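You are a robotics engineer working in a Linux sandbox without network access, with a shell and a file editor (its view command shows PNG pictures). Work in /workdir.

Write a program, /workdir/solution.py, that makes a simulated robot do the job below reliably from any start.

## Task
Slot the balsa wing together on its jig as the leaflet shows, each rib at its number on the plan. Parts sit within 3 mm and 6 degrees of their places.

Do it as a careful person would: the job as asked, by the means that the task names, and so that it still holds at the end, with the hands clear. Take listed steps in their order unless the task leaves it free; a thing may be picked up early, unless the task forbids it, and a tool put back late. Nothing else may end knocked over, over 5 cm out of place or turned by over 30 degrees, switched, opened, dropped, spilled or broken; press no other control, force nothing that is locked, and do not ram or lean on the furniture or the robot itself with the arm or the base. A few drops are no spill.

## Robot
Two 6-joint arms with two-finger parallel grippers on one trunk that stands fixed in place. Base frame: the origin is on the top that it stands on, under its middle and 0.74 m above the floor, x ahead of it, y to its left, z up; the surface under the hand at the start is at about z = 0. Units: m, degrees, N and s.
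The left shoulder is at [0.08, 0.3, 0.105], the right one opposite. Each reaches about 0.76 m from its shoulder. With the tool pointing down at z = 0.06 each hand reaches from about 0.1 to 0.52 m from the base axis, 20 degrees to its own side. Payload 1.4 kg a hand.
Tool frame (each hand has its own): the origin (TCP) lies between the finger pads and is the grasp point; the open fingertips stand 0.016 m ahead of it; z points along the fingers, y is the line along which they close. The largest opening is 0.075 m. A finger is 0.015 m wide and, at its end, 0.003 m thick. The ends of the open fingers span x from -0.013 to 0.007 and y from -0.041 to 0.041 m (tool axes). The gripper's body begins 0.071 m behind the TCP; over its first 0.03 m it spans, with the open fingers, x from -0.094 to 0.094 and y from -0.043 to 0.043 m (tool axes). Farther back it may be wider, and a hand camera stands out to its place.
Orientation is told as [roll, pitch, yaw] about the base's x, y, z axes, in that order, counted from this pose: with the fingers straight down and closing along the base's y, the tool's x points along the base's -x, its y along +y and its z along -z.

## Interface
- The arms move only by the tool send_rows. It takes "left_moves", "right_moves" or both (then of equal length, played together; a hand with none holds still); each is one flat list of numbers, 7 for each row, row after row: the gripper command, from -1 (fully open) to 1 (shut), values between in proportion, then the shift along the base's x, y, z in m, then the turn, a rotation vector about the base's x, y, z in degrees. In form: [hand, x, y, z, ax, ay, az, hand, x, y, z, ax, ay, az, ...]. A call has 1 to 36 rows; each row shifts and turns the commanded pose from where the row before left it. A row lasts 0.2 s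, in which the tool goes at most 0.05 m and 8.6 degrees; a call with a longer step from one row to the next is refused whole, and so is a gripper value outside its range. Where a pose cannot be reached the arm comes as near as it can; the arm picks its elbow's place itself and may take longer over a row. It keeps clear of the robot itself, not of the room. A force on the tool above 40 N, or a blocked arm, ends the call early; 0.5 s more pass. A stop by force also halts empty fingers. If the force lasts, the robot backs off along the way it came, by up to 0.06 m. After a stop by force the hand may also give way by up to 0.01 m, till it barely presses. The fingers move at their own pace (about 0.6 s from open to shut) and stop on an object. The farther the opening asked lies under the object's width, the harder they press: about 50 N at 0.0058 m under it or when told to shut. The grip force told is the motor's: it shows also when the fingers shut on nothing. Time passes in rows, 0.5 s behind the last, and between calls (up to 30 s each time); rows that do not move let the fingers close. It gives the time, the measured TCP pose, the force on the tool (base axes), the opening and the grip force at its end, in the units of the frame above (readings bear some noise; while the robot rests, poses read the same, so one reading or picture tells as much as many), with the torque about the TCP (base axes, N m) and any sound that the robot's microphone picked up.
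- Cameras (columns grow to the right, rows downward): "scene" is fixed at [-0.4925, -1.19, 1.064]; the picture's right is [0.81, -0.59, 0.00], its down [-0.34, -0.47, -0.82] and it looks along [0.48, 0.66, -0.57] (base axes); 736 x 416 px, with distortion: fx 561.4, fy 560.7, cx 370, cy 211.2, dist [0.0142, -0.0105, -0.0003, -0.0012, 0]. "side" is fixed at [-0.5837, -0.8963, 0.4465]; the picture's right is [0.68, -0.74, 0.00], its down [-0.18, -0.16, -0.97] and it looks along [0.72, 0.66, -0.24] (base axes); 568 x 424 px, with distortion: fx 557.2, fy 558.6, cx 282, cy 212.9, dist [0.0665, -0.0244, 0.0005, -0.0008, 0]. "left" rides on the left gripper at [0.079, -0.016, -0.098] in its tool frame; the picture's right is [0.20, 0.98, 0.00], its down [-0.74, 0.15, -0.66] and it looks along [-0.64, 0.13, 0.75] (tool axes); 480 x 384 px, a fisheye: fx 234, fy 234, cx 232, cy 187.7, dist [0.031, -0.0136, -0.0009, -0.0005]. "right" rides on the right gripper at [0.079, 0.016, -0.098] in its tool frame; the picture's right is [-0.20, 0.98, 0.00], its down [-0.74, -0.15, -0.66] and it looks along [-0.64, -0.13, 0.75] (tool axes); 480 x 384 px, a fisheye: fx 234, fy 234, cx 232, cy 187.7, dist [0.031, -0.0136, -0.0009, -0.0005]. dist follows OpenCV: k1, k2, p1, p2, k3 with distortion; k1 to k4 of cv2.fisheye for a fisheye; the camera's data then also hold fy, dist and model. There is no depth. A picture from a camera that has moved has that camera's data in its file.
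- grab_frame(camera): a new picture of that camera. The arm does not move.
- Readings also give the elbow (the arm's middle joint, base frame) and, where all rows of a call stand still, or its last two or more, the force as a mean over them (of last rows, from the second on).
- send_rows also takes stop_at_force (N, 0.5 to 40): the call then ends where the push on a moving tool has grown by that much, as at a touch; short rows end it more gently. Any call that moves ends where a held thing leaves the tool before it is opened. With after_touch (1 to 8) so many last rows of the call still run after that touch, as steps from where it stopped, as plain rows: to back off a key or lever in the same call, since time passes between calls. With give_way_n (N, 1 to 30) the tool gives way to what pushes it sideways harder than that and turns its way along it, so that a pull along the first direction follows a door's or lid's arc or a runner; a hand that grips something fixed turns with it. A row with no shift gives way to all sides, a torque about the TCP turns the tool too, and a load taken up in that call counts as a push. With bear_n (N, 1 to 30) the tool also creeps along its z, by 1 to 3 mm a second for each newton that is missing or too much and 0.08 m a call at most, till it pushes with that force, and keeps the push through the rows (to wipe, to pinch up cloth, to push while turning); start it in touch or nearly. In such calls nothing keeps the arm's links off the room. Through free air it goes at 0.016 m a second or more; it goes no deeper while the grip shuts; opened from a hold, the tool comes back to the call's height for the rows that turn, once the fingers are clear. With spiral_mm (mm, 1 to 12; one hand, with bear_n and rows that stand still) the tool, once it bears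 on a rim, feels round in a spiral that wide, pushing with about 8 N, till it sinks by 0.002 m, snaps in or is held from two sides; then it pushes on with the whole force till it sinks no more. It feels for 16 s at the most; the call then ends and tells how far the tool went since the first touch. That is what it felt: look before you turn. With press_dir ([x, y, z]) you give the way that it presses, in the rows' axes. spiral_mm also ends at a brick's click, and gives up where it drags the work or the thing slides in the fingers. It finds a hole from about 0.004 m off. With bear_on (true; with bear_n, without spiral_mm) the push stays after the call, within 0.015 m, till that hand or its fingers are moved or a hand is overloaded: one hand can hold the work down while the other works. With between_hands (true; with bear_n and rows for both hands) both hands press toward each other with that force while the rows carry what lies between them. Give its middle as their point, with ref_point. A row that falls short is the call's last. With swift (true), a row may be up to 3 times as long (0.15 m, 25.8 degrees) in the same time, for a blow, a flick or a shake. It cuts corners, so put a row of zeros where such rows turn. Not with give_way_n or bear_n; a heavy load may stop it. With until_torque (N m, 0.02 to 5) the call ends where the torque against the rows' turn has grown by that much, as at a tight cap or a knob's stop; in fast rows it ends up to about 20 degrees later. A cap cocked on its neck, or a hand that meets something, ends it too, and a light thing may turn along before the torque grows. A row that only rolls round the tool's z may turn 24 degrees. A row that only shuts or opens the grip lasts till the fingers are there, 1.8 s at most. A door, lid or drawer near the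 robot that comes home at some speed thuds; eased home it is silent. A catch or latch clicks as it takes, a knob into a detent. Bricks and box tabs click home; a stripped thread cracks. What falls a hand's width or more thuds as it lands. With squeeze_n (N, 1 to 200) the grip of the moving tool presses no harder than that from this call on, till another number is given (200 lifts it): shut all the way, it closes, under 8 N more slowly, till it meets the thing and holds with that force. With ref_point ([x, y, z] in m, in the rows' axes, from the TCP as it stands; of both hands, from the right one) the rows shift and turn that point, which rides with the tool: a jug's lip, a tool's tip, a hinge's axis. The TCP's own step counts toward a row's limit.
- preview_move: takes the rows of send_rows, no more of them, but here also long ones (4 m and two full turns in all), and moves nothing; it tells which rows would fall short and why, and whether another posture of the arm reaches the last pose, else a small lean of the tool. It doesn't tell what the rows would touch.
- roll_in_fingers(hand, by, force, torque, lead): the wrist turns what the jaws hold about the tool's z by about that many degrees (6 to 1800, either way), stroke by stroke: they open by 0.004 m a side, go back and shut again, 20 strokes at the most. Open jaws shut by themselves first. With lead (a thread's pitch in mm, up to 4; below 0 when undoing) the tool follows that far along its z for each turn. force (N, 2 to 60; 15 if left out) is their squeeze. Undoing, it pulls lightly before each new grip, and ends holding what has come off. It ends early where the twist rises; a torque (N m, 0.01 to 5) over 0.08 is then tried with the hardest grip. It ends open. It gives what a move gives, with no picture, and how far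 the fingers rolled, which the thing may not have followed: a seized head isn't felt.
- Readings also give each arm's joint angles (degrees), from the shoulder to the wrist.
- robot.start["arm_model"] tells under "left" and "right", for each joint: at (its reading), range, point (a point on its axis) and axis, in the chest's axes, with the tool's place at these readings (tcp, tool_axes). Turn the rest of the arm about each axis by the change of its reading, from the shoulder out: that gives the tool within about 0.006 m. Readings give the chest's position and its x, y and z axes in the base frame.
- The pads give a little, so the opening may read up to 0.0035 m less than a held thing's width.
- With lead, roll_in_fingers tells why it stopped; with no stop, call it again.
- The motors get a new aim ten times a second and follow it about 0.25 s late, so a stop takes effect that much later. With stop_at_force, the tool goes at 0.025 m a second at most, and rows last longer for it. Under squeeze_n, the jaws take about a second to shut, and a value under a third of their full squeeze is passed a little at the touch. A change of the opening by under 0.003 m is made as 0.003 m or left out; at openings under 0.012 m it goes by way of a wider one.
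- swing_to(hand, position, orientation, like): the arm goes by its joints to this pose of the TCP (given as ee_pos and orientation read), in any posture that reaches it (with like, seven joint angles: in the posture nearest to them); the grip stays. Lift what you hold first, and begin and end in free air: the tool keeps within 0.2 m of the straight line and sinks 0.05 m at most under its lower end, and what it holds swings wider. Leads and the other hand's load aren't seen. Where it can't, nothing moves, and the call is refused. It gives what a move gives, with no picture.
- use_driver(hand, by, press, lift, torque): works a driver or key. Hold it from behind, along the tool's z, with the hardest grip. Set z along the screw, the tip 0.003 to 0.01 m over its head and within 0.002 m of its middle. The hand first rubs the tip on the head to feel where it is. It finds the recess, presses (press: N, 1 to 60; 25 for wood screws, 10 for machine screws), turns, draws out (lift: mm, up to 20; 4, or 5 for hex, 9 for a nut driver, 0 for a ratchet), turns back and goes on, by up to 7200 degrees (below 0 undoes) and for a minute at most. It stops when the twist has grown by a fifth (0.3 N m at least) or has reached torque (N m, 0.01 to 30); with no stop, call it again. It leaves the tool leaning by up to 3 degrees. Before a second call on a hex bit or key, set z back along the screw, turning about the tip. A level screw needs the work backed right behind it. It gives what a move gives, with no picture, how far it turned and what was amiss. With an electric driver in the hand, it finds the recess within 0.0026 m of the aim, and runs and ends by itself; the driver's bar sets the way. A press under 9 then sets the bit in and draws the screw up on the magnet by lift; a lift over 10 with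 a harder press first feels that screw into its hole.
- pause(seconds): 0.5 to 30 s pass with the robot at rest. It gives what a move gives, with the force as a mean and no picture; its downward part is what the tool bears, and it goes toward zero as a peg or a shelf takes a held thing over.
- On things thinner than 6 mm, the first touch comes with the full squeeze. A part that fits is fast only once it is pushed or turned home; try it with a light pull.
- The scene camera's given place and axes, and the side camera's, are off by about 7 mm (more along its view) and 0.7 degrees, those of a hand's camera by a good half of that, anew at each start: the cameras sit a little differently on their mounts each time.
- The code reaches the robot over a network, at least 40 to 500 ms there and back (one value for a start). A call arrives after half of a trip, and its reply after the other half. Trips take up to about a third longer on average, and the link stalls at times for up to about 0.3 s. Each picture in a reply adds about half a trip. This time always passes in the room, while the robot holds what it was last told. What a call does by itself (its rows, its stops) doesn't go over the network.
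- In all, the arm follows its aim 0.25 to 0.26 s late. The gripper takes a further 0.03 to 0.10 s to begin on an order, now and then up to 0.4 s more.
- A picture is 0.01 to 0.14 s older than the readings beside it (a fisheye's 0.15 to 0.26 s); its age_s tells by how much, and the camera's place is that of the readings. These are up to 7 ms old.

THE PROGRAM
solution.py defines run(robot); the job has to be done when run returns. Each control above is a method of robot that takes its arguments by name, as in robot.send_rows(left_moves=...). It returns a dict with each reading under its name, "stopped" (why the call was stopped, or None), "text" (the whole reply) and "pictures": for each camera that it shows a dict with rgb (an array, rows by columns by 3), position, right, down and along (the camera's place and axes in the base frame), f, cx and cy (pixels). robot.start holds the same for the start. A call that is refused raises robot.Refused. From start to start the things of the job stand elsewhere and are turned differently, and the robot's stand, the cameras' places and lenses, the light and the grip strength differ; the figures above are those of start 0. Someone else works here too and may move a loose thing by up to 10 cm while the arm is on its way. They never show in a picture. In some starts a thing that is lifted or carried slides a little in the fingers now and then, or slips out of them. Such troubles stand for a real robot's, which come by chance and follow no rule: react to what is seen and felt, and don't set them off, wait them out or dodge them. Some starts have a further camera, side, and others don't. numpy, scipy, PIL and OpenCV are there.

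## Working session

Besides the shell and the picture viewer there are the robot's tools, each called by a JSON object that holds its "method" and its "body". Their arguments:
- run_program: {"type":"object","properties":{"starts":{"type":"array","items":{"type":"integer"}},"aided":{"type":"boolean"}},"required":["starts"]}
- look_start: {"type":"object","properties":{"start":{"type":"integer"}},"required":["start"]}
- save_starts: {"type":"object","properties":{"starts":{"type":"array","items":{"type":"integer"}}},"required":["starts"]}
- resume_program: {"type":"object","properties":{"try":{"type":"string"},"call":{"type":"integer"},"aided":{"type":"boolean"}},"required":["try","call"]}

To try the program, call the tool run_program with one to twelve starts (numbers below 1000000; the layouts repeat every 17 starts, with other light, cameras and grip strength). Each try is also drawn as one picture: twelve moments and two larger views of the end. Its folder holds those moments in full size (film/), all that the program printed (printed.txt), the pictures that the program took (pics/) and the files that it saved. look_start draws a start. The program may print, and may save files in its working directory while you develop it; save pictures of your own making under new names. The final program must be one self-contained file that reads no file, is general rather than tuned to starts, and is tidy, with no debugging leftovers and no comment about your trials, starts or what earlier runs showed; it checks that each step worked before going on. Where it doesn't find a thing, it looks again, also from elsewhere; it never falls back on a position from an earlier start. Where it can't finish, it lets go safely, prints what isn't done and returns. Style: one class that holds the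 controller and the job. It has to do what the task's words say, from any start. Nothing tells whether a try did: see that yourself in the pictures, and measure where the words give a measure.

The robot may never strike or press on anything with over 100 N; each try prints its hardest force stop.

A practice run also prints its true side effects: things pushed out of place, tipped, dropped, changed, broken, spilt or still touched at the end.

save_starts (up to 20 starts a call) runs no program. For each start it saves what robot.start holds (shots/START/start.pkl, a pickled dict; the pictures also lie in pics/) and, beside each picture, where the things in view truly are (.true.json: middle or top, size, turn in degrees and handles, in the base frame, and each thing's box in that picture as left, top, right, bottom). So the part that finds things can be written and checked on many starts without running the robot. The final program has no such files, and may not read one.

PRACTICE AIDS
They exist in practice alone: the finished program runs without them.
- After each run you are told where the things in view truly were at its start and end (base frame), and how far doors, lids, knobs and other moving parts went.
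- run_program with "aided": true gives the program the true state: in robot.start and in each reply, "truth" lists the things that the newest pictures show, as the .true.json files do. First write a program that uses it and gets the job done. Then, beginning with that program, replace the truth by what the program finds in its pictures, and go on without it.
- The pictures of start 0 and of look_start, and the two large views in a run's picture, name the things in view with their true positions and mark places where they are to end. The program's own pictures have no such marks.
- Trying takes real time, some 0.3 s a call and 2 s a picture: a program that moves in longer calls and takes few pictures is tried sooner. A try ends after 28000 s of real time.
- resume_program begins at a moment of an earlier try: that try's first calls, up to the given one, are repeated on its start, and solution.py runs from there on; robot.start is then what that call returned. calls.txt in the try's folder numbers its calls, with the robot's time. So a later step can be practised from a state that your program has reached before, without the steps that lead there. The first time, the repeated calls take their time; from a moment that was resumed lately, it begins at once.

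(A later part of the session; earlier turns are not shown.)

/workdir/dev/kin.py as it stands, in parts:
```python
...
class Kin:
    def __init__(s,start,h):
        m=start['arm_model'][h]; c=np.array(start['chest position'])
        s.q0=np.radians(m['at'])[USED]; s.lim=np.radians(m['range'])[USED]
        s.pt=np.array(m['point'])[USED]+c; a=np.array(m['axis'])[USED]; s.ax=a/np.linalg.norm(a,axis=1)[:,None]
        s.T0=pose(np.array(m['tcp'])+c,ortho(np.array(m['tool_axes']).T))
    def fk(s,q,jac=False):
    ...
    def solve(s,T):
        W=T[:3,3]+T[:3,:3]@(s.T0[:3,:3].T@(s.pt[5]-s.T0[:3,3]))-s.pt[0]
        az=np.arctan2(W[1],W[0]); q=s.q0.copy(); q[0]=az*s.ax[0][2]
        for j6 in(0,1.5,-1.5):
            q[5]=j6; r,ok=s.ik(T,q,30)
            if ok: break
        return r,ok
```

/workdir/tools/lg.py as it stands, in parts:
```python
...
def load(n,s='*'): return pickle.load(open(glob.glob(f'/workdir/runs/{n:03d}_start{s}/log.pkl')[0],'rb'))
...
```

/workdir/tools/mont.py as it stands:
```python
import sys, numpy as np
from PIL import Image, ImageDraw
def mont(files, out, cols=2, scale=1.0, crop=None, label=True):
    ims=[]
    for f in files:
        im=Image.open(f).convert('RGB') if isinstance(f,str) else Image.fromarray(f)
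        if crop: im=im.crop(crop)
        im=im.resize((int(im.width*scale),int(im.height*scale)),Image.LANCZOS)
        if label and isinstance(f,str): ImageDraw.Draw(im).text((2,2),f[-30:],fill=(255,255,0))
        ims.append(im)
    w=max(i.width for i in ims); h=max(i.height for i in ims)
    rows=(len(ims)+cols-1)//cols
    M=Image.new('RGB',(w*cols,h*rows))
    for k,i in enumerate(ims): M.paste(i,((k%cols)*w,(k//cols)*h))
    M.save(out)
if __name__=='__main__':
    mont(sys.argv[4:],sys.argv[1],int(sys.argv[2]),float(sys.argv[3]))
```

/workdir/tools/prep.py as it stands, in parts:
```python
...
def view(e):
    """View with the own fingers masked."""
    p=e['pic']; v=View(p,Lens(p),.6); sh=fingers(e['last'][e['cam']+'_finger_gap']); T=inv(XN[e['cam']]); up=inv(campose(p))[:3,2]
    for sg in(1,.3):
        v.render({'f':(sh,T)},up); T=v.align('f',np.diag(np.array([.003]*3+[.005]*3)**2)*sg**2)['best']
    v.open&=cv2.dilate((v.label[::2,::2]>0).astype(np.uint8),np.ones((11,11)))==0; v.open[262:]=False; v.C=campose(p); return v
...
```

```bash
mkdir -p /workdir/src && cd /workdir/src && cat > a_geometry.py <<'E'
"""Slots the balsa wing together on its jig.

The hand cameras' pictures are compared with drawings of the jig, the racks and
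the parts. One Kalman filter turns these fits into the places of all things and
the errors of the arms. Each part is picked, steered over its place by sight,
lowered, let go and checked before the next one is begun.

Lengths are in metres, except in the shapes' outlines and where marked with MM.
"""
from itertools import product
from types import SimpleNamespace as Record

import cv2
import numpy as np
from scipy.optimize import linear_sum_assignment
from scipy.spatial.transform import Rotation

MM = 1e-3
DEG = np.pi / 180
HANDS = ("left", "right")
DOWN = np.diag([-1.0, 1.0, -1.0, 1.0])


# ---------------------------------------------------------------- geometry

def norm(vectors):
    return np.linalg.norm(vectors, axis=-1)


def unit(vectors):
    return vectors / (norm(vectors)[..., None] + 1e-15)


def skew(v):
    return np.array([[0, -v[2], v[1]], [v[2], 0, -v[0]], [-v[1], v[0], 0]])


def pose(place=(0, 0, 0), axes=np.eye(3)):
    frame = np.eye(4)
    frame[:3, :3], frame[:3, 3] = axes, place
    return frame


def pose_from_axes(place, axes):
    u, _, v = np.linalg.svd(np.transpose(axes))
    return pose(place, u @ v)


def shift(x=0.0, y=0.0, z=0.0):
    return pose((x, y, z))


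def turn(roll=0.0, pitch=0.0, yaw=0.0):
    return pose(axes=Rotation.from_euler("xyz", [roll, pitch, yaw], degrees=True).as_matrix())


def inverse(frame):
    return pose(-frame[:3, :3].T @ frame[:3, 3], frame[:3, :3].T)


def apply(frame, points):
    return np.asarray(points) @ frame[:3, :3].T + frame[:3, 3]


def nudged(frame, step):
    """The frame after a shift and a rotation vector in its own axes."""
    return frame @ pose(step[:3], Rotation.from_rotvec(step[3:]).as_matrix())


def own_step(old, new):
    """The step, in its own axes, that takes one frame to another."""
    change = inverse(old) @ new
    return np.r_[change[:3, 3], Rotation.from_matrix(change[:3, :3]).as_rotvec()]


def moved(frame, step):
    """The frame after a shift and a rotation vector in its parent's axes."""
    return pose(frame[:3, 3] + step[:3], Rotation.from_rotvec(step[3:]).as_matrix() @ frame[:3, :3])


def base_step(old, new):
    """The steps, in the parent's axes, that take frames to others."""
    spin = Rotation.from_matrix(new[..., :3, :3] @ np.swapaxes(old[..., :3, :3], -1, -2))
    return np.concatenate([new[..., :3, 3] - old[..., :3, 3], spin.as_rotvec()], -1)


def adjoint(frame):
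    axes = frame[:3, :3]
    return np.block([[axes, skew(frame[:3, 3]) @ axes], [np.zeros((3, 3)), axes]])


def doubt(millimetres, degrees):
    """The covariance of a pose from its spreads along and about its axes."""
    return np.diag(np.r_[np.ones(3) * millimetres * MM, np.ones(3) * degrees * DEG] ** 2)


def spread(counts):
    """For runs of these lengths: each element's run and its index within it."""
    run = np.repeat(np.arange(len(counts)), counts)
    return run, np.arange(len(run)) - np.repeat(np.cumsum(counts) - counts, counts)


# -------------------------------------------------------------- kinematics

def make_chain(start, hand):
    model = start["arm_model"][hand]
    chest = pose_from_axes(start["chest position"], start["chest axes"])
    real = norm(model["axis"]) > 0.5
    return Record(home=np.radians(model["at"])[real], limits=np.radians(model["range"])[real].T,
                  points=apply(chest, model["point"])[real],
                  axes=unit(np.array(model["axis"])[real] @ chest[:3, :3].T),
                  tool=chest @ pose_from_axes(model["tcp"], model["tool_axes"]))


def forward(chain, joints):
    """Tool poses and their Jacobians (base axes) for one or many sets of joint angles."""
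    frame = np.broadcast_to(np.eye(4), joints.shape[:-1] + (4, 4))
    points, axes = [], []
    for point, axis, angle in zip(chain.points, chain.axes, (joints - chain.home).T):
        points.append(frame[..., :3, :3] @ point + frame[..., :3, 3])
        axes.append(frame[..., :3, :3] @ axis)
        screw = np.zeros((4, 4))
        screw[:3, :3], screw[:3, 3] = skew(axis), skew(point) @ axis
        angle = np.asarray(angle)[..., None, None]
        frame = frame @ (np.eye(4) + np.sin(angle) * screw + (1 - np.cos(angle)) * (screw @ screw))
    frame = frame @ chain.tool
    points, axes = np.stack(points, -1), np.stack(axes, -1)
    return frame, np.concatenate([np.cross(axes, frame[..., :3, 3:] - points, axis=-2), axes], -2)


def backward(chain, tools):
    """Joint angles for one or many tool poses, and the angle left to the nearest limit (< 0: out of reach)."""
    joints = np.broadcast_to(chain.home, tools.shape[:-2] + (6,)).copy()
    weight = np.array([1, 1, 1, 0.2, 0.2, 0.2])
    away = tools[..., :3, 3] - chain.points[0]
    joints[..., 0] = np.arctan2(away[..., 1], away[..., 0]) * chain.axes[0, 2]
    frames, slopes = forward(chain, joints)
    joints[..., 5] += (base_step(frames, tools)[..., 3:] * slopes[..., 3:, 5]).sum(-1)
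    for _ in range(25):
        frames, slopes = forward(chain, joints)
        miss = base_step(frames, tools) * weight
        if abs(miss).max() < 1e-6:
            break
        slopes = np.swapaxes(slopes, -1, -2) * weight
        step = np.linalg.solve(slopes @ np.swapaxes(slopes, -1, -2) + 1e-5 * np.eye(6), slopes @ miss[..., None])
        step = step[..., 0] / np.maximum(1, abs(step).max(-2) / 0.4)
        joints = np.clip(joints + step, *chain.limits)
    room = np.minimum(joints - chain.limits[0], chain.limits[1] - joints).min(-1)
    return joints, np.where(norm(miss) < 1e-4, room, -1.0)


E
cat > b_shapes.py <<'E'
# ------------------------------------------------------------------ shapes

COLOURS = dict(mat=(0.50, 0.50, 0.50), paper=(1.0, 1.0, 1.0), board=(0.45, 0.30, 0.20),
               blue=(0.27, 0.46, 0.72), steel=(0.68, 0.68, 0.66), rack=(0.30, 0.30, 0.31),
               balsa=(1.05, 0.90, 0.62), ply=(0.98, 0.74, 0.48), beech=(0.95, 0.72, 0.45),
               walnut=(0.60, 0.39, 0.28), cedar=(0.86, 0.49, 0.33), finger=(0.26, 0.26, 0.26))
BOARD = 12
REAR = 46
SWEEP = 0.1125
STATIONS = range(160, -161, -40)
POSTS = (140, -100)
PINS = [(94.85 + SWEEP * y, y) for y in (100, -140)]
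FINGERTIP = 16 * MM


def ring(u, v, radius, count):
    return [(u + radius * np.cos(a), v + radius * np.sin(a)) for a in np.arange(count) * 2 * np.pi / count]


def notch(at, half, rim, floor, chamfer=1.5):
    """A chamfered notch of an outline; half is negative where the outline runs backward."""
    wide, knee = half + np.sign(half) * chamfer, rim + np.sign(floor - rim) * chamfer
    return [(at - wide, rim), (at - half, knee), (at - half, floor),
            (at + half, floor), (at + half, knee), (at + wide, rim)]


def loft(colour, *pairs):
    """A solid between two loops; further pairs of loops are holes through it."""
    return Record(colour=colour, sides=colour, pairs=pairs)


def prism(colour, axis, span, *loops):
    return loft(colour, *[[np.insert(np.array(loop, float), axis, end, 1) for end in span] for loop in loops])


def box(colour, x, y, z):
    return prism(colour, 2, z, [(x[0], y[0]), (x[1], y[0]), (x[1], y[1]), (x[0], y[1])])


def make_shape(solids, lines=()):
    """Faces, edges and sample points of solids. Lines (start, end, half spacing) are printed on the first one."""
    loops, colours, edges = [], [], []
    for solid in solids:
        cap = len(loops)
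        for hole, pair in enumerate(solid.pairs):
            low, high = np.array(pair, float) * MM
            if (np.cross(low, np.roll(low, -1, 0)).sum(0) @ (high - low).mean(0) > 0) == bool(hole):
                low, high = low[::-1], high[::-1]
            if not hole:
                loops += [low[::-1], high]
                colours += [solid.colour] * 2
            first = len(loops)
            for i in range(len(low)):
                loops.append(np.array([low[i - 1], low[i], high[i], high[i - 1]]))
                colours.append(solid.sides)
                edges += [(low[i - 1], low[i], (cap, first + i), 0), (high[i - 1], high[i], (cap + 1, first + i), 0),
                          (low[i], high[i], (first + i, first + (i + 1) % len(low)), 0)]
    edges += [(np.array(a) * MM, np.array(b) * MM, (1, 1), half * MM) for a, b, half in lines]
    starts, ends, faces, halves = map(np.array, zip(*edges))
    normals = np.array([unit(np.cross(p - p[0], np.roll(p, -1, 0) - p[0]).sum(0)) for p in loops])
    runs, lengths, printed = ends - starts, norm(ends - starts), faces[:, 0] == faces[:, 1]
    shape = Record(loops=loops, normals=normals, centres=np.array([p.mean(0) for p in loops]), corners=starts,
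                   colours=np.array([COLOURS[c] for c in colours]))

    counts = np.ceil(lengths / (6 * MM)).astype(int) * ~printed
    edge, index = spread(counts)
    share = ((index[:, None] + [0, 1]) / counts[edge, None])[..., None]
    shape.pieces, shape.piece_faces = starts[edge, None] * (1 - share) + ends[edge, None] * share, faces[edge]

    counts = np.ceil(lengths / np.where(lengths > 30 * MM, 4 * MM, 2 * MM) - 0.3).astype(int).clip(1)
    edge, index = spread(counts)
    along = runs[edge] / (counts[edge, None] + 0.4)
    shape.sample_faces = faces[edge]
    shape.sharp = ((normals[faces[:, 0]] * normals[faces[:, 1]]).sum(1) < 0.85)[edge]
    shape.samples = dict(point=starts[edge] + along * (index[:, None] + 0.7), along=along, printed=printed[edge],
                         across=np.cross(unit(along), [0, 0, 1]) * halves[edge, None],
                         stretch=edge * 20 + index // 10)
    return shape


def jig_shape():
    board = box("paper", (-59.75, 135.35), (-211.5, 191.7), (0, BOARD))
    board.sides = "board"
    solids = [board, box("blue", (-37.9, 61.9), (168.7, 179.8), (BOARD, BOARD + 22)),
              box("blue", (2, 27.9), (-202.9, -194.8), (BOARD, BOARD + 5.9))]
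    for y, (x, gap) in product(POSTS, ((0, 2.8), (REAR, 2.3))):
        post = ((gap, 0), (9, 0), (9, 8.1), (gap + 1.5, 8.1), (gap, 6.6))
        solids.append(box("steel", (x - gap, x + gap), (y - 1.5, y + 1.5), (BOARD, BOARD + 3.5)))
        solids += [prism("blue", 1, (y - 5, y + 5), [(x + side * u, BOARD + v) for u, v in post]) for side in (-1, 1)]
    for pin in PINS:
        rings = [[(*p, BOARD + z) for p in ring(*pin, radius, 12)] for z, radius in ((0, 2.5), (9, 2.5), (11, 1.5))]
        solids += [loft("steel", rings[:2]), loft("steel", rings[1:])]
    lines = [((-37, y, BOARD), (86 + SWEEP * y, y, BOARD), 1.55) for y in STATIONS[:-1]]
    lines += [((x, 167, BOARD), (x, -160, BOARD), half) for x, half in ((0, 2.55), (REAR, 2.05), (-31.28, 4.05))]
    lines += [((x + 160 * SWEEP, 160, BOARD), (x - 160 * SWEEP, -160, BOARD), 0) for x in (81.84, 104.02)]
    return make_shape(solids, lines)


def rib_rack_shape():
    ends = [-149] + [33 * slot + side for slot in range(-4, 5) for side in (-1.9, 1.9)] + [149]
    rails = [box("blue", (x - 4.7, x + 4.7), y, (6, 12.8)) for x in (-20, 60) for y in zip(ends[::2], ends[1::2])]
    return make_shape([box("rack", (-38, 67), (-148.5, 148.5), (0, 6))] + rails)


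def stick_rack_shape():
    solids = [box("rack", (74, 94), (-97.2, 87.2), (0, 3.6))]
    for y in (95, -105):
        solids.append(box("rack", (-13.8, 182), (y - 7.8, y + 7.8), (0, 12)))
        for (x, gap), side in product(((0, 3), (32, 2.5), (64, 4.5), (98, 3.5)), (-1, 1)):
            solids.append(box("blue", (x + side * gap, x + side * (gap + 5.6)), (y - 5.8, y + 5.8), (12, 15.6)))
    return make_shape(solids)


def spar_shape(colour, width, height, floor):
    outline = [(-175, 0)] + [p for y in sorted(POSTS) for p in notch(y, 1.8, 0, 4)] + [(168, 0), (168, height)]
    outline += [p for y in STATIONS for p in notch(y, -1.75, height, floor)] + [(-175, height)]
    return make_shape([prism(colour, 0, (-width / 2, width / 2), outline)])


def trailing_edge_shape():
    outline = [(104, -162), (104, 168), (81.85, 168)]
    for y in STATIONS:
        outline += [(81.85, y + 2.2), (87.75, y + 2.2), (87.75, max(y - 2.2, -161.9)), (81.85, y - 2.2)]
    outline = [(x + SWEEP * y, y) for x, y in outline[:-1]]
    flat = inverse(TRAILING_EDGE)[:2]
    loops = [np.array(loop) @ flat[:, :2].T + flat[:, 3] / MM for loop in [outline] + [ring(*p, 2.8, 8) for p in PINS]]
    return make_shape([prism("balsa", 2, (0, 7.1), *loops)])


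def rib_tail(number):
    return 109.5 - 4.5 * number


def rib_shape(number):
    tail = rib_tail(number)
    outline = [(-38, 0)] + notch(0, 2.8, 0, 7.2) + notch(REAR, 2.4, 0, 5.8) + [(tail, 0)]
    outline += [(tail * share, z) for share, z in ((1, 7), (0.8, 12.2), (0.6, 16.7), (0.4, 20.5), (0.2, 23.2))]
    outline += notch(0, -3.35, 24, 16.3, 1.7)
    outline += [(-12, 22.7), (-20, 19.7), (-26.9, 15), (-26.9, 3.3), (-35.5, 3.3), (-35.5, 8), (-38, 8)]
    return make_shape([prism("ply", 1, (-1.5, 1.5), outline, ring(-14.7, 9.9, 3.3, 8), ring(33.9, 9.9, 3.3, 8))])


def tip_shape():
    outline = [(-36.5, 15)]
    for x, half in ((0, 3), (REAR, 2.5)):
        outline += [(x - half, 15), (x - half, 1.9), (x + half, 1.9), (x + half, 15)]
    outline += [(85, 15), (83.5, 10.5), (78, -0.3), (60.1, -10.2), (36.8, -15.2), (12.4, -16.2), (-9.9, -13.3),
                (-24.9, -6.4), (-34.7, 4.6)]
    return make_shape([prism("balsa", 2, (0, 16), outline)])


def finger_shape(side):
    """One finger in the tool's axes, with the gripper shut."""
    stations = ((16, -5.9, -0.1, 2.92), (-11.1, -29.3, 0.63, 7.72), (-53.3, -68.7, 3.73, 25.4), (-61, -90, 3.73, 25.4))
    loops = [[(x, side * y, z) for x, y in ((6.5, inner), (6.5, outer), (far, outer), (far, inner))]
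             for z, far, inner, outer in stations]
    return make_shape([loft("finger", pair) for pair in zip(loops, loops[1:])])


TRAILING_EDGE = shift(93 * MM) @ turn(yaw=-np.arctan(SWEEP) / DEG)
STICKS = ("main spar", "rear spar", "trailing edge", "dowel", "top spar")
RIBS = tuple(f"rib {number}" for number in range(1, 10))
ORDER = STICKS[:3] + RIBS + ("tip block",) + STICKS[3:]
RIB_SLOTS = [shift(0, 33 * MM * slot, 6 * MM) for slot in range(-4, 5)]


def make_parts():
    """Each part's shape, its seat on the jig, its berth in a rack, and how it is held and brought in.

    across: the axis along which it is pinched; holds: where along it, best first; pinch: the fingertips' height
    above its foot; entry: how far above its seat it first meets a guide.
    """
    def part(shape, seat, width, across, holds, pinch, entry, berth=None):
        return Record(shape=shape, seat=shift(z=BOARD * MM) @ seat, width=width * MM, across=across, berth=berth,
                      holds=np.array(holds) * MM, pinch=pinch * MM, entry=entry * MM)

    def berth(x, y):
        return shift(x * MM, y * MM, 12 * MM)

    bays = (-20, 20, -60, 60)
    dowel = make_shape([prism("beech", 1, (-162, 168), ring(0, 4, 3.97, 16))])
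    top_spar = make_shape([box("cedar", (-2.95, 2.95), (-162, 168), (0, 8))])
    parts = {
        "main spar": part(spar_shape("walnut", 5, 14.1, 7.1), shift(), 5, 0, bays, 4, 8.1, berth(0, 0)),
        "rear spar": part(spar_shape("balsa", 4, 11.1, 5.5), shift(REAR * MM), 4, 0, bays, 3, 8.1, berth(32, 0)),
        "trailing edge": part(trailing_edge_shape(), TRAILING_EDGE, 22, 0, bays, 1.8, 11, berth(150.4, -5.1)),
        "tip block": part(tip_shape(), shift(0, -178 * MM), 31, 1, (21,), 8, 14),
        "dowel": part(dowel, shift(-31.25 * MM, 0, 3.3 * MM), 8, 0, bays, 0.5, 11.7, berth(64, -8)),
        "top spar": part(top_spar, shift(z=16.3 * MM), 6, 0, bays, 1, 7.7, berth(98, -8))}
    for number, (name, y) in enumerate(zip(RIBS, STATIONS), 1):
        parts[name] = part(rib_shape(number), shift(0, y * MM), 3, 1, (21,), 8, 14.1)
    return parts


E
cat > c_vision.py <<'E'
# ------------------------------------------------------------------ vision

GAMMA = 2.2
LINEAR = (255 * ((np.arange(256) + 8) / 255) ** GAMMA).astype(np.float32)
OPPONENT = np.array([[1 / 3, 1 / 3, 1 / 3], [1.6, 0, -1.6], [1.2, -2.4, 1.2]], np.float32)


def camera_pose(picture):
    return pose_from_axes(picture["position"], [picture["right"], picture["down"], picture["along"]])


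def make_lens(picture):
    """A hand camera's fisheye; the rows that show only the gripper's body are left out."""
    angles = np.linspace(0, np.pi, 2000)
    lens = Record(focal=np.array([picture["f"], picture.get("fy", picture["f"])], float), angles=angles,
                  centre=np.array([picture["cx"], picture["cy"]], float), columns=picture["rgb"].shape[1],
                  radii=angles * np.polyval([*picture["dist"][3::-1], 1], np.minimum(angles, 1.25) ** 2))
    lens.rows = int(lens.centre[1] + 0.33 * lens.focal[1])
    fine = np.stack(np.meshgrid(np.arange(2 * lens.columns), np.arange(2 * lens.rows)), -1) / 2 - 0.25
    lens.fine_rays = rays(lens, fine).reshape(-1, 3).T.astype(np.float32).copy()
    lens.inside = np.pad((norm(fine[::2, ::2] - lens.centre) < 1.03 * lens.focal[0])[2:-2, 2:-2], 2)
    return lens


def project(lens, points):
    aside = np.hypot(points[..., 0], points[..., 1]) + 1e-12
    radius = np.interp(np.arctan2(aside, points[..., 2]), lens.angles, lens.radii)
    return points[..., :2] * (radius / aside)[..., None] * lens.focal + lens.centre


def rays(lens, pixels):
    flat = (pixels - lens.centre) / lens.focal
    angle = np.interp(norm(flat), lens.radii, lens.angles)[..., None]
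    return np.concatenate([unit(flat) * np.sin(angle), np.cos(angle)], -1)


def density(light):
    return np.log(light + 0.05) / GAMMA


def lookup(image, pixels, scale=1):
    cells = ((pixels + 0.5) * scale).astype(int)
    return image[cells[..., 1].clip(0, image.shape[0] - 1), cells[..., 0].clip(0, image.shape[1] - 1)]


def resample(image, pixels):
    grid = pixels.astype(np.float32).reshape(len(pixels), -1, 2)
    values = cv2.remap(image, grid, None, cv2.INTER_CUBIC, borderMode=cv2.BORDER_REPLICATE)
    return values.reshape(pixels.shape[:-1] + image.shape[2:])


def grown(mask, reach):
    return cv2.dilate(mask.astype(np.uint8), np.ones((2 * reach + 1,) * 2, np.uint8)) > 0


def make_view(picture, lens):
    """A picture in linear light, with how wooden, blue and white each pixel looks beside the grey mat."""
    light = cv2.GaussianBlur(LINEAR[picture["rgb"][:lens.rows]], (0, 0), 0.5)
    tones = density(cv2.GaussianBlur(light, (0, 0), 0.5) + 1)
    warmth, bright = tones[..., 0] - tones[..., 2], tones.mean(2)
    grey = 0.05
    for width in (0.25, 0.12, 0.08):
        neutral = lens.inside & (abs(warmth - grey) < width)
        grey = np.median(warmth[neutral])
    warmth -= grey
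    return Record(lens=lens, light=light, clear=lens.inside, wood=((warmth - 0.1) / 0.2).clip(0, 1),
                  blue=((-warmth - 0.15) / 0.3).clip(0, 1), bright=bright)


def draw(view, placed, up):
    """Draw shapes (name: (shape, pose in the camera)) as the camera would see them, at twice its resolution."""
    lens = view.lens
    width, height = 2 * lens.columns, 2 * lens.rows
    drawing = Record(placed=placed, first={}, facing={})
    pieces, owners, planes, colours = [], [], [np.zeros((1, 3))], [np.array([COLOURS["mat"]])]
    for name, (shape, frame) in placed.items():
        normals = shape.normals @ frame[:3, :3].T
        depths = (normals * apply(frame, shape.centres)).sum(1)
        facing, first = depths < -1e-6, sum(map(len, planes))
        ends = 2 * project(lens, apply(frame, shape.pieces)) + 0.5
        for faces in shape.piece_faces.T:
            pieces.append(ends[facing[faces]])
            owners.append(faces[facing[faces]] + first)
        planes.append(normals / np.minimum(depths, -1e-6)[:, None])
        colours.append(shape.colours * (0.62 + 0.38 * normals @ up)[:, None])
        drawing.first[name], drawing.facing[name] = first, facing
    pieces, owners, planes, colours = map(np.concatenate, (pieces, owners, planes, colours))

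    spans = np.ceil(np.sort(pieces[:, :, 1], 1)).clip(0, height).astype(int)
    piece, index = spread(spans[:, 1] - spans[:, 0])
    row, a, b = spans[piece, 0] + index, pieces[piece, 0].T, pieces[piece, 1].T
    column = np.ceil(a[0] + (row - a[1]) * (b[0] - a[0]) / (b[1] - a[1])).clip(0, width).astype(int)
    crossings = np.sort((owners[piece] * height + row) * (width + 1) + column)
    counts = crossings[1::2] - crossings[::2]
    face, row, column = np.unravel_index(crossings[::2], (len(planes), height, width + 1))
    cells = np.arange(counts.sum()) + np.repeat(row * width + column - np.cumsum(counts) + counts, counts)
    nearness = sum(np.repeat(plane[face], counts) * ray[cells]
                   for plane, ray in zip(planes.astype(np.float32).T, lens.fine_rays))
    nearest, labels = np.zeros(width * height, np.float32), np.zeros(width * height, np.int32)
    np.maximum.at(nearest, cells, nearness)
    front = nearness >= nearest[cells]
    labels[cells[front]] = np.repeat(face.astype(np.int32), counts)[front]

    drawing.labels = labels.reshape(height, width)
    fine = np.take(LINEAR[(colours * 200).astype(int)], drawing.labels, 0)
    drawing.light = cv2.GaussianBlur(cv2.resize(fine, None, fx=0.5, fy=0.5, interpolation=cv2.INTER_AREA), (0, 0), 0.8)
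    return drawing


def covered(drawing, names):
    """The share of each pixel that these things take up in a drawing."""
    own = np.zeros(1 + sum(map(len, drawing.facing.values())), np.float32)
    for name in names:
        own[drawing.first[name]:][:len(drawing.facing[name])] = 1
    return cv2.resize(own[drawing.labels], None, fx=0.5, fy=0.5, interpolation=cv2.INTER_AREA)


def chosen(marks, which):
    return {key: values[which] for key, values in marks.items()}


def joined(placed_marks):
    """The marks of several things, each given with its pose, as those of one body."""
    sets = [dict(marks, point=apply(frame, marks["point"]), along=marks["along"] @ frame[:3, :3].T,
                 stretch=marks["stretch"] * 32 + index) for index, (marks, frame) in enumerate(placed_marks)]
    return {key: np.concatenate([marks[key] for marks in sets]) for key in sets[0]}


def in_picture(lens, marks, frame):
    """Where marks show, with their run along the edge and their normal across it."""
    pixels = project(lens, apply(frame, marks["point"]))
    runs = 100 * (project(lens, apply(frame, marks["point"] + marks["along"] / 100)) - pixels)
    return pixels, runs, unit(runs[:, ::-1] * [1, -1])


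def profiles(image, pixels, runs, normals, reach):
    beside = runs[:, None, None] * np.array([-0.3, 0, 0.3])[:, None, None]
    across = normals[:, None, None] * np.arange(-reach, reach + 1)[:, None]
    return resample(image, pixels[:, None, None] + beside + across).mean(1).clip(0)


def edge_marks(view, drawing, name, clear):
    """A thing's edge samples that show in the drawing, with the step of colour to be expected at each."""
    shape, frame = drawing.placed[name]
    facing = drawing.facing[name][shape.sample_faces]
    edged = facing.any(1) & (shape.sharp | ~facing.all(1) | shape.samples["printed"])
    marks, faces = chosen(shape.samples, edged), shape.sample_faces[edged] + drawing.first[name]
    pixels, runs, normals = in_picture(view.lens, marks, frame)
    aside = normals * np.where(marks["printed"], 6, 0.45)[:, None]
    labels = [lookup(drawing.labels, pixels + side * aside, 2) for side in (-1, 1)]
    own = [(label[:, None] == faces).any(1) for label in labels]
    shows = np.where(facing.all(1)[edged], own[0] & own[1], own[0] ^ own[1])
    shows &= ((labels[0] != labels[1]) | marks["printed"]) & lookup(clear, pixels) & (norm(runs) > 0.8)
    if shows.sum() < 8:
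        return None
    marks = chosen(marks, shows)
    light = profiles(drawing.light, pixels[shows], runs[shows], normals[shows], 2)
    step = light[:, 3] - light[:, 1]
    marks["jump"] = (density(light[:, 4]) - density(light[:, 0])) @ OPPONENT.T
    marks["hue"] = unit(0.35 * step @ OPPONENT.T @ OPPONENT + step)
    marks["size"] = norm(runs[shows]).clip(0, 4) / 4
    slope = np.log(((light[:, 2:] - light[:, :-2]) * marks["hue"][:, None]).sum(2).clip(0.01)).T
    bend = 2 * slope[1] - slope[0] - slope[2]
    marks["bias"] = np.where(marks["printed"], 0, 0.5 * (slope[2] - slope[0]) / bend.clip(0.02))
    distinct = marks["printed"] | ((norm(marks["jump"]) > 0.17) & (abs(marks["bias"]) < 0.7) & (bend > 0.1))
    return chosen(marks, distinct) if distinct.sum() >= 8 else None


def edge_candidates(view, marks, frame, reach):
    """Likely edges across each mark: offsets (pixels), qualities, and how a step of the pose moves the mark."""
    pixels, runs, normals = in_picture(view.lens, marks, frame)
    points = apply(frame, marks["point"])
    gains = np.stack([((project(view.lens, points + 1e-5 * axis) - pixels) * normals).sum(1) / 1e-5
                      for axis in frame[:3, :3].T], 1)
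    light = profiles(view.light, pixels, runs, normals, reach + 2)
    strength = ((light[:, 2:] - light[:, :-2]) * marks["hue"][:, None]).sum(2)
    tones = density(light) @ OPPONENT.T
    seen, wanted = tones[:, 4:] - tones[:, :-4], marks["jump"][:, None]
    quality = (2 * (seen * wanted).sum(2) / ((seen ** 2).sum(2) + (wanted ** 2).sum(2) + 0.004)).clip(0) ** 2
    line = marks["printed"]
    if line.any():
        aside = normals[line] * (gains[line] * marks["across"][line]).sum(1)[:, None]
        red = density(view.light[..., 0]) + 2
        pair = np.array([profiles(red, pixels[line] + side * aside, runs[line], normals[line], reach + 3)
                         for side in (-1, 1)])
        ridge = (pair[..., 4:] + pair[..., :-4]) / 2 - pair[..., 2:-2]
        plain = (abs(pair[..., 4:] - pair[..., :-4]).sum(0) < 0.25) & (ridge.sum(0) < 0.65)
        strength[line] = 100 * ridge.sum(0) + 5
        quality[line] = ((ridge / 0.04).clip(0, 1).mean(0) ** 1.5 * plain)[:, 1:-1]
    strength = np.log(strength.clip(0.01))
    before, here, after = strength[:, :-2], strength[:, 1:-1], strength[:, 2:]
    steps = np.arange(-reach, reach + 1)
    offsets = steps + 0.5 * (after - before) / (2 * here - after - before).clip(0.02) - marks["bias"][:, None]
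    quality *= (here > before) & (here >= after) & (quality > 0.15)
    quality *= lookup(view.lens.inside, pixels[:, None] + normals[:, None] * steps[:, None])
    best = np.argsort(-quality, 1)[:, :2 + (reach > 4) + (reach > 12)]
    return (np.take_along_axis(offsets, best, 1), np.take_along_axis(quality, best, 1),
            np.hstack([gains, np.cross(marks["point"], gains)]))


def rough_fit(view, marks, frame, root):
    """The best of many fits begun all over the belief, as a step in units of its spread."""
    random, step = np.random.default_rng(0), np.zeros(6)
    marks = chosen(marks, random.permutation(len(marks["size"]))[:500])
    scatter = np.percentile(norm(edge_candidates(view, marks, frame, 1)[2] @ root), 97)
    for _ in range(3 if scatter > 0.5 else 0):
        reach = int(min(3 * scatter + 3, 40))
        offsets, quality, gains = edge_candidates(view, marks, nudged(frame, root @ step), reach)
        gains = (gains @ root).astype(np.float32)
        offsets = (offsets.T + gains @ step).astype(np.float32)
        quality = (quality.T * marks["size"]).astype(np.float32)
        squares = (gains[:, :, None] * gains[:, None]).reshape(-1, 36)
        tries = np.vstack([step, 1.2 * random.normal(size=(63, 6))])
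        for width in np.geomspace(max(0.6 * scatter, 1), 0.6, 9, dtype=np.float32):
            misses = (offsets - (tries.astype(np.float32) @ gains.T)[:, None]) / width
            weights = quality * np.exp(-np.minimum(misses ** 2 / 2, 30))
            scores = weights.max(1).sum(1) - (tries ** 2).sum(1) / 2
            weights /= (weights.sum(1, keepdims=True) + 0.3) * width ** 2
            tries = np.linalg.solve((weights.sum(1) @ squares).reshape(-1, 6, 6) + np.eye(6),
                                    ((weights * offsets).sum(1) @ gains)[..., None])[..., 0]
        step, earlier = tries[scores.argmax()], step
        if abs(gains @ (step - earlier)).mean() < 0.7:
            break
    return step


def fit_edges(view, marks, frame, covariance):
    """Fit a thing's pose in the camera to the picture's edges, beginning with a belief about it."""
    root = np.linalg.cholesky(covariance + 1e-13 * np.eye(6))
    step = rough_fit(view, marks, frame, root)
    stretch = np.unique(marks["stretch"], return_inverse=True)[1]
    each = np.arange(len(stretch))
    for _ in range(2):
        offsets, quality, gains = edge_candidates(view, marks, nudged(frame, root @ step), 2)
        shared = 0.12 ** 2 + (0.05 * MM * norm(gains[:, :3])) ** 2
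        offsets = offsets + (gains @ root @ step)[:, None]
        for _ in range(4):
            hits = quality / (1 + ((offsets - (gains @ root @ step)[:, None]) / 0.7) ** 2) ** 2
            hit, offset = hits.max(1) * marks["size"], offsets[each, hits.argmax(1)]
            weights = hit / (0.25 ** 2 + np.bincount(stretch, hit)[stretch] * shared)
            firmness, pull = gains.T @ (gains * weights[:, None]), gains.T @ (weights * offset)
            step = np.linalg.solve(root.T @ firmness @ root + np.eye(6), root.T @ pull)
    solid = ~marks["printed"]
    size = marks["size"][solid].sum()
    return Record(frame=nudged(frame, root @ step), firmness=firmness, pull=pull, surprise=norm(step),
                  size=size, match=hit[solid].sum() / (size + 1e-9))


E
cd /workdir && cat src/[abc]_*.py > dev/base.py && cat > tools/t1.py <<'E'
import sys,pickle,time; sys.path[:0]=['/workdir/dev','/workdir/tools']
from base import *
from mont import mont
np.set_printoptions(precision=3,suppress=True,linewidth=200)
t=time.time(); parts=make_parts(); J=jig_shape(); rib_rack_shape(); stick_rack_shape(); print(time.time()-t)
ims=[]
for s in (0,2,5,9,13,16):
    st=pickle.load(open(f'shots/{s}/start.pkl','rb'))
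    for h in HANDS:
        ch=make_chain(st,h); p=st['pictures'][h]; X=inverse(ch.tool)@camera_pose(p)
        L=make_lens(p); v=make_view(p,L)
        print(s,h,X[:3,3]*1e3,L.focal,L.centre,L.rows)
        ims.append(np.vstack([p['rgb'][:L.rows],(np.dstack([v.wood,(v.bright-1.2).clip(0,1.4)/1.4*.6,v.blue])*255).astype(np.uint8)]))
T=np.array([shift(.3,y,.05)@turn(yaw=a)@DOWN for y in np.linspace(-.4,.2,50) for a in range(-180,180,10)])
t=time.time(); q,room=backward(ch,T); print(time.time()-t,(room>0).mean())
t=time.time(); q,room=backward(ch,T[20]); print(time.time()-t,q,room)
mont(ims,'v/m.png',4,.75)
E
OMP_NUM_THREADS=1 python tools/t1.py
```

```text
0.05446815490722656
0 left [ 78.053 -15.971 -98.421] [234. 234.] [232.  187.7] 264
0 right [ 79.044  15.468 -98.024] [234. 234.] [232.  187.7] 264
2 left [ 78.678 -17.222 -98.478] [234. 234.] [232.  187.7] 264
2 right [ 78.662  17.228 -98.094] [234. 234.] [232.  187.7] 264
5 left [ 78.611 -15.813 -98.289] [234. 234.] [232.  187.7] 264
5 right [ 77.957  15.7   -98.063] [234. 234.] [232.  187.7] 264
9 left [ 79.299 -16.786 -98.471] [234. 234.] [232.  187.7] 264
9 right [ 78.897  18.054 -98.023] [234. 234.] [232.  187.7] 264
13 left [ 78.215 -15.715 -98.514] [234. 234.] [232.  187.7] 264
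13 right [ 78.697  15.116 -98.171] [234. 234.] [232.  187.7] 264
16 left [ 78.952 -15.598 -98.277] [234. 234.] [232.  187.7] 264
16 right [ 77.728  15.66  -98.142] [234. 234.] [232.  187.7] 264
0.2081315517425537 0.5888888888888889
0.0022363662719726562 [-0.294  0.127  1.993  1.022  1.571 -0.643] 0.5142543433685713
```

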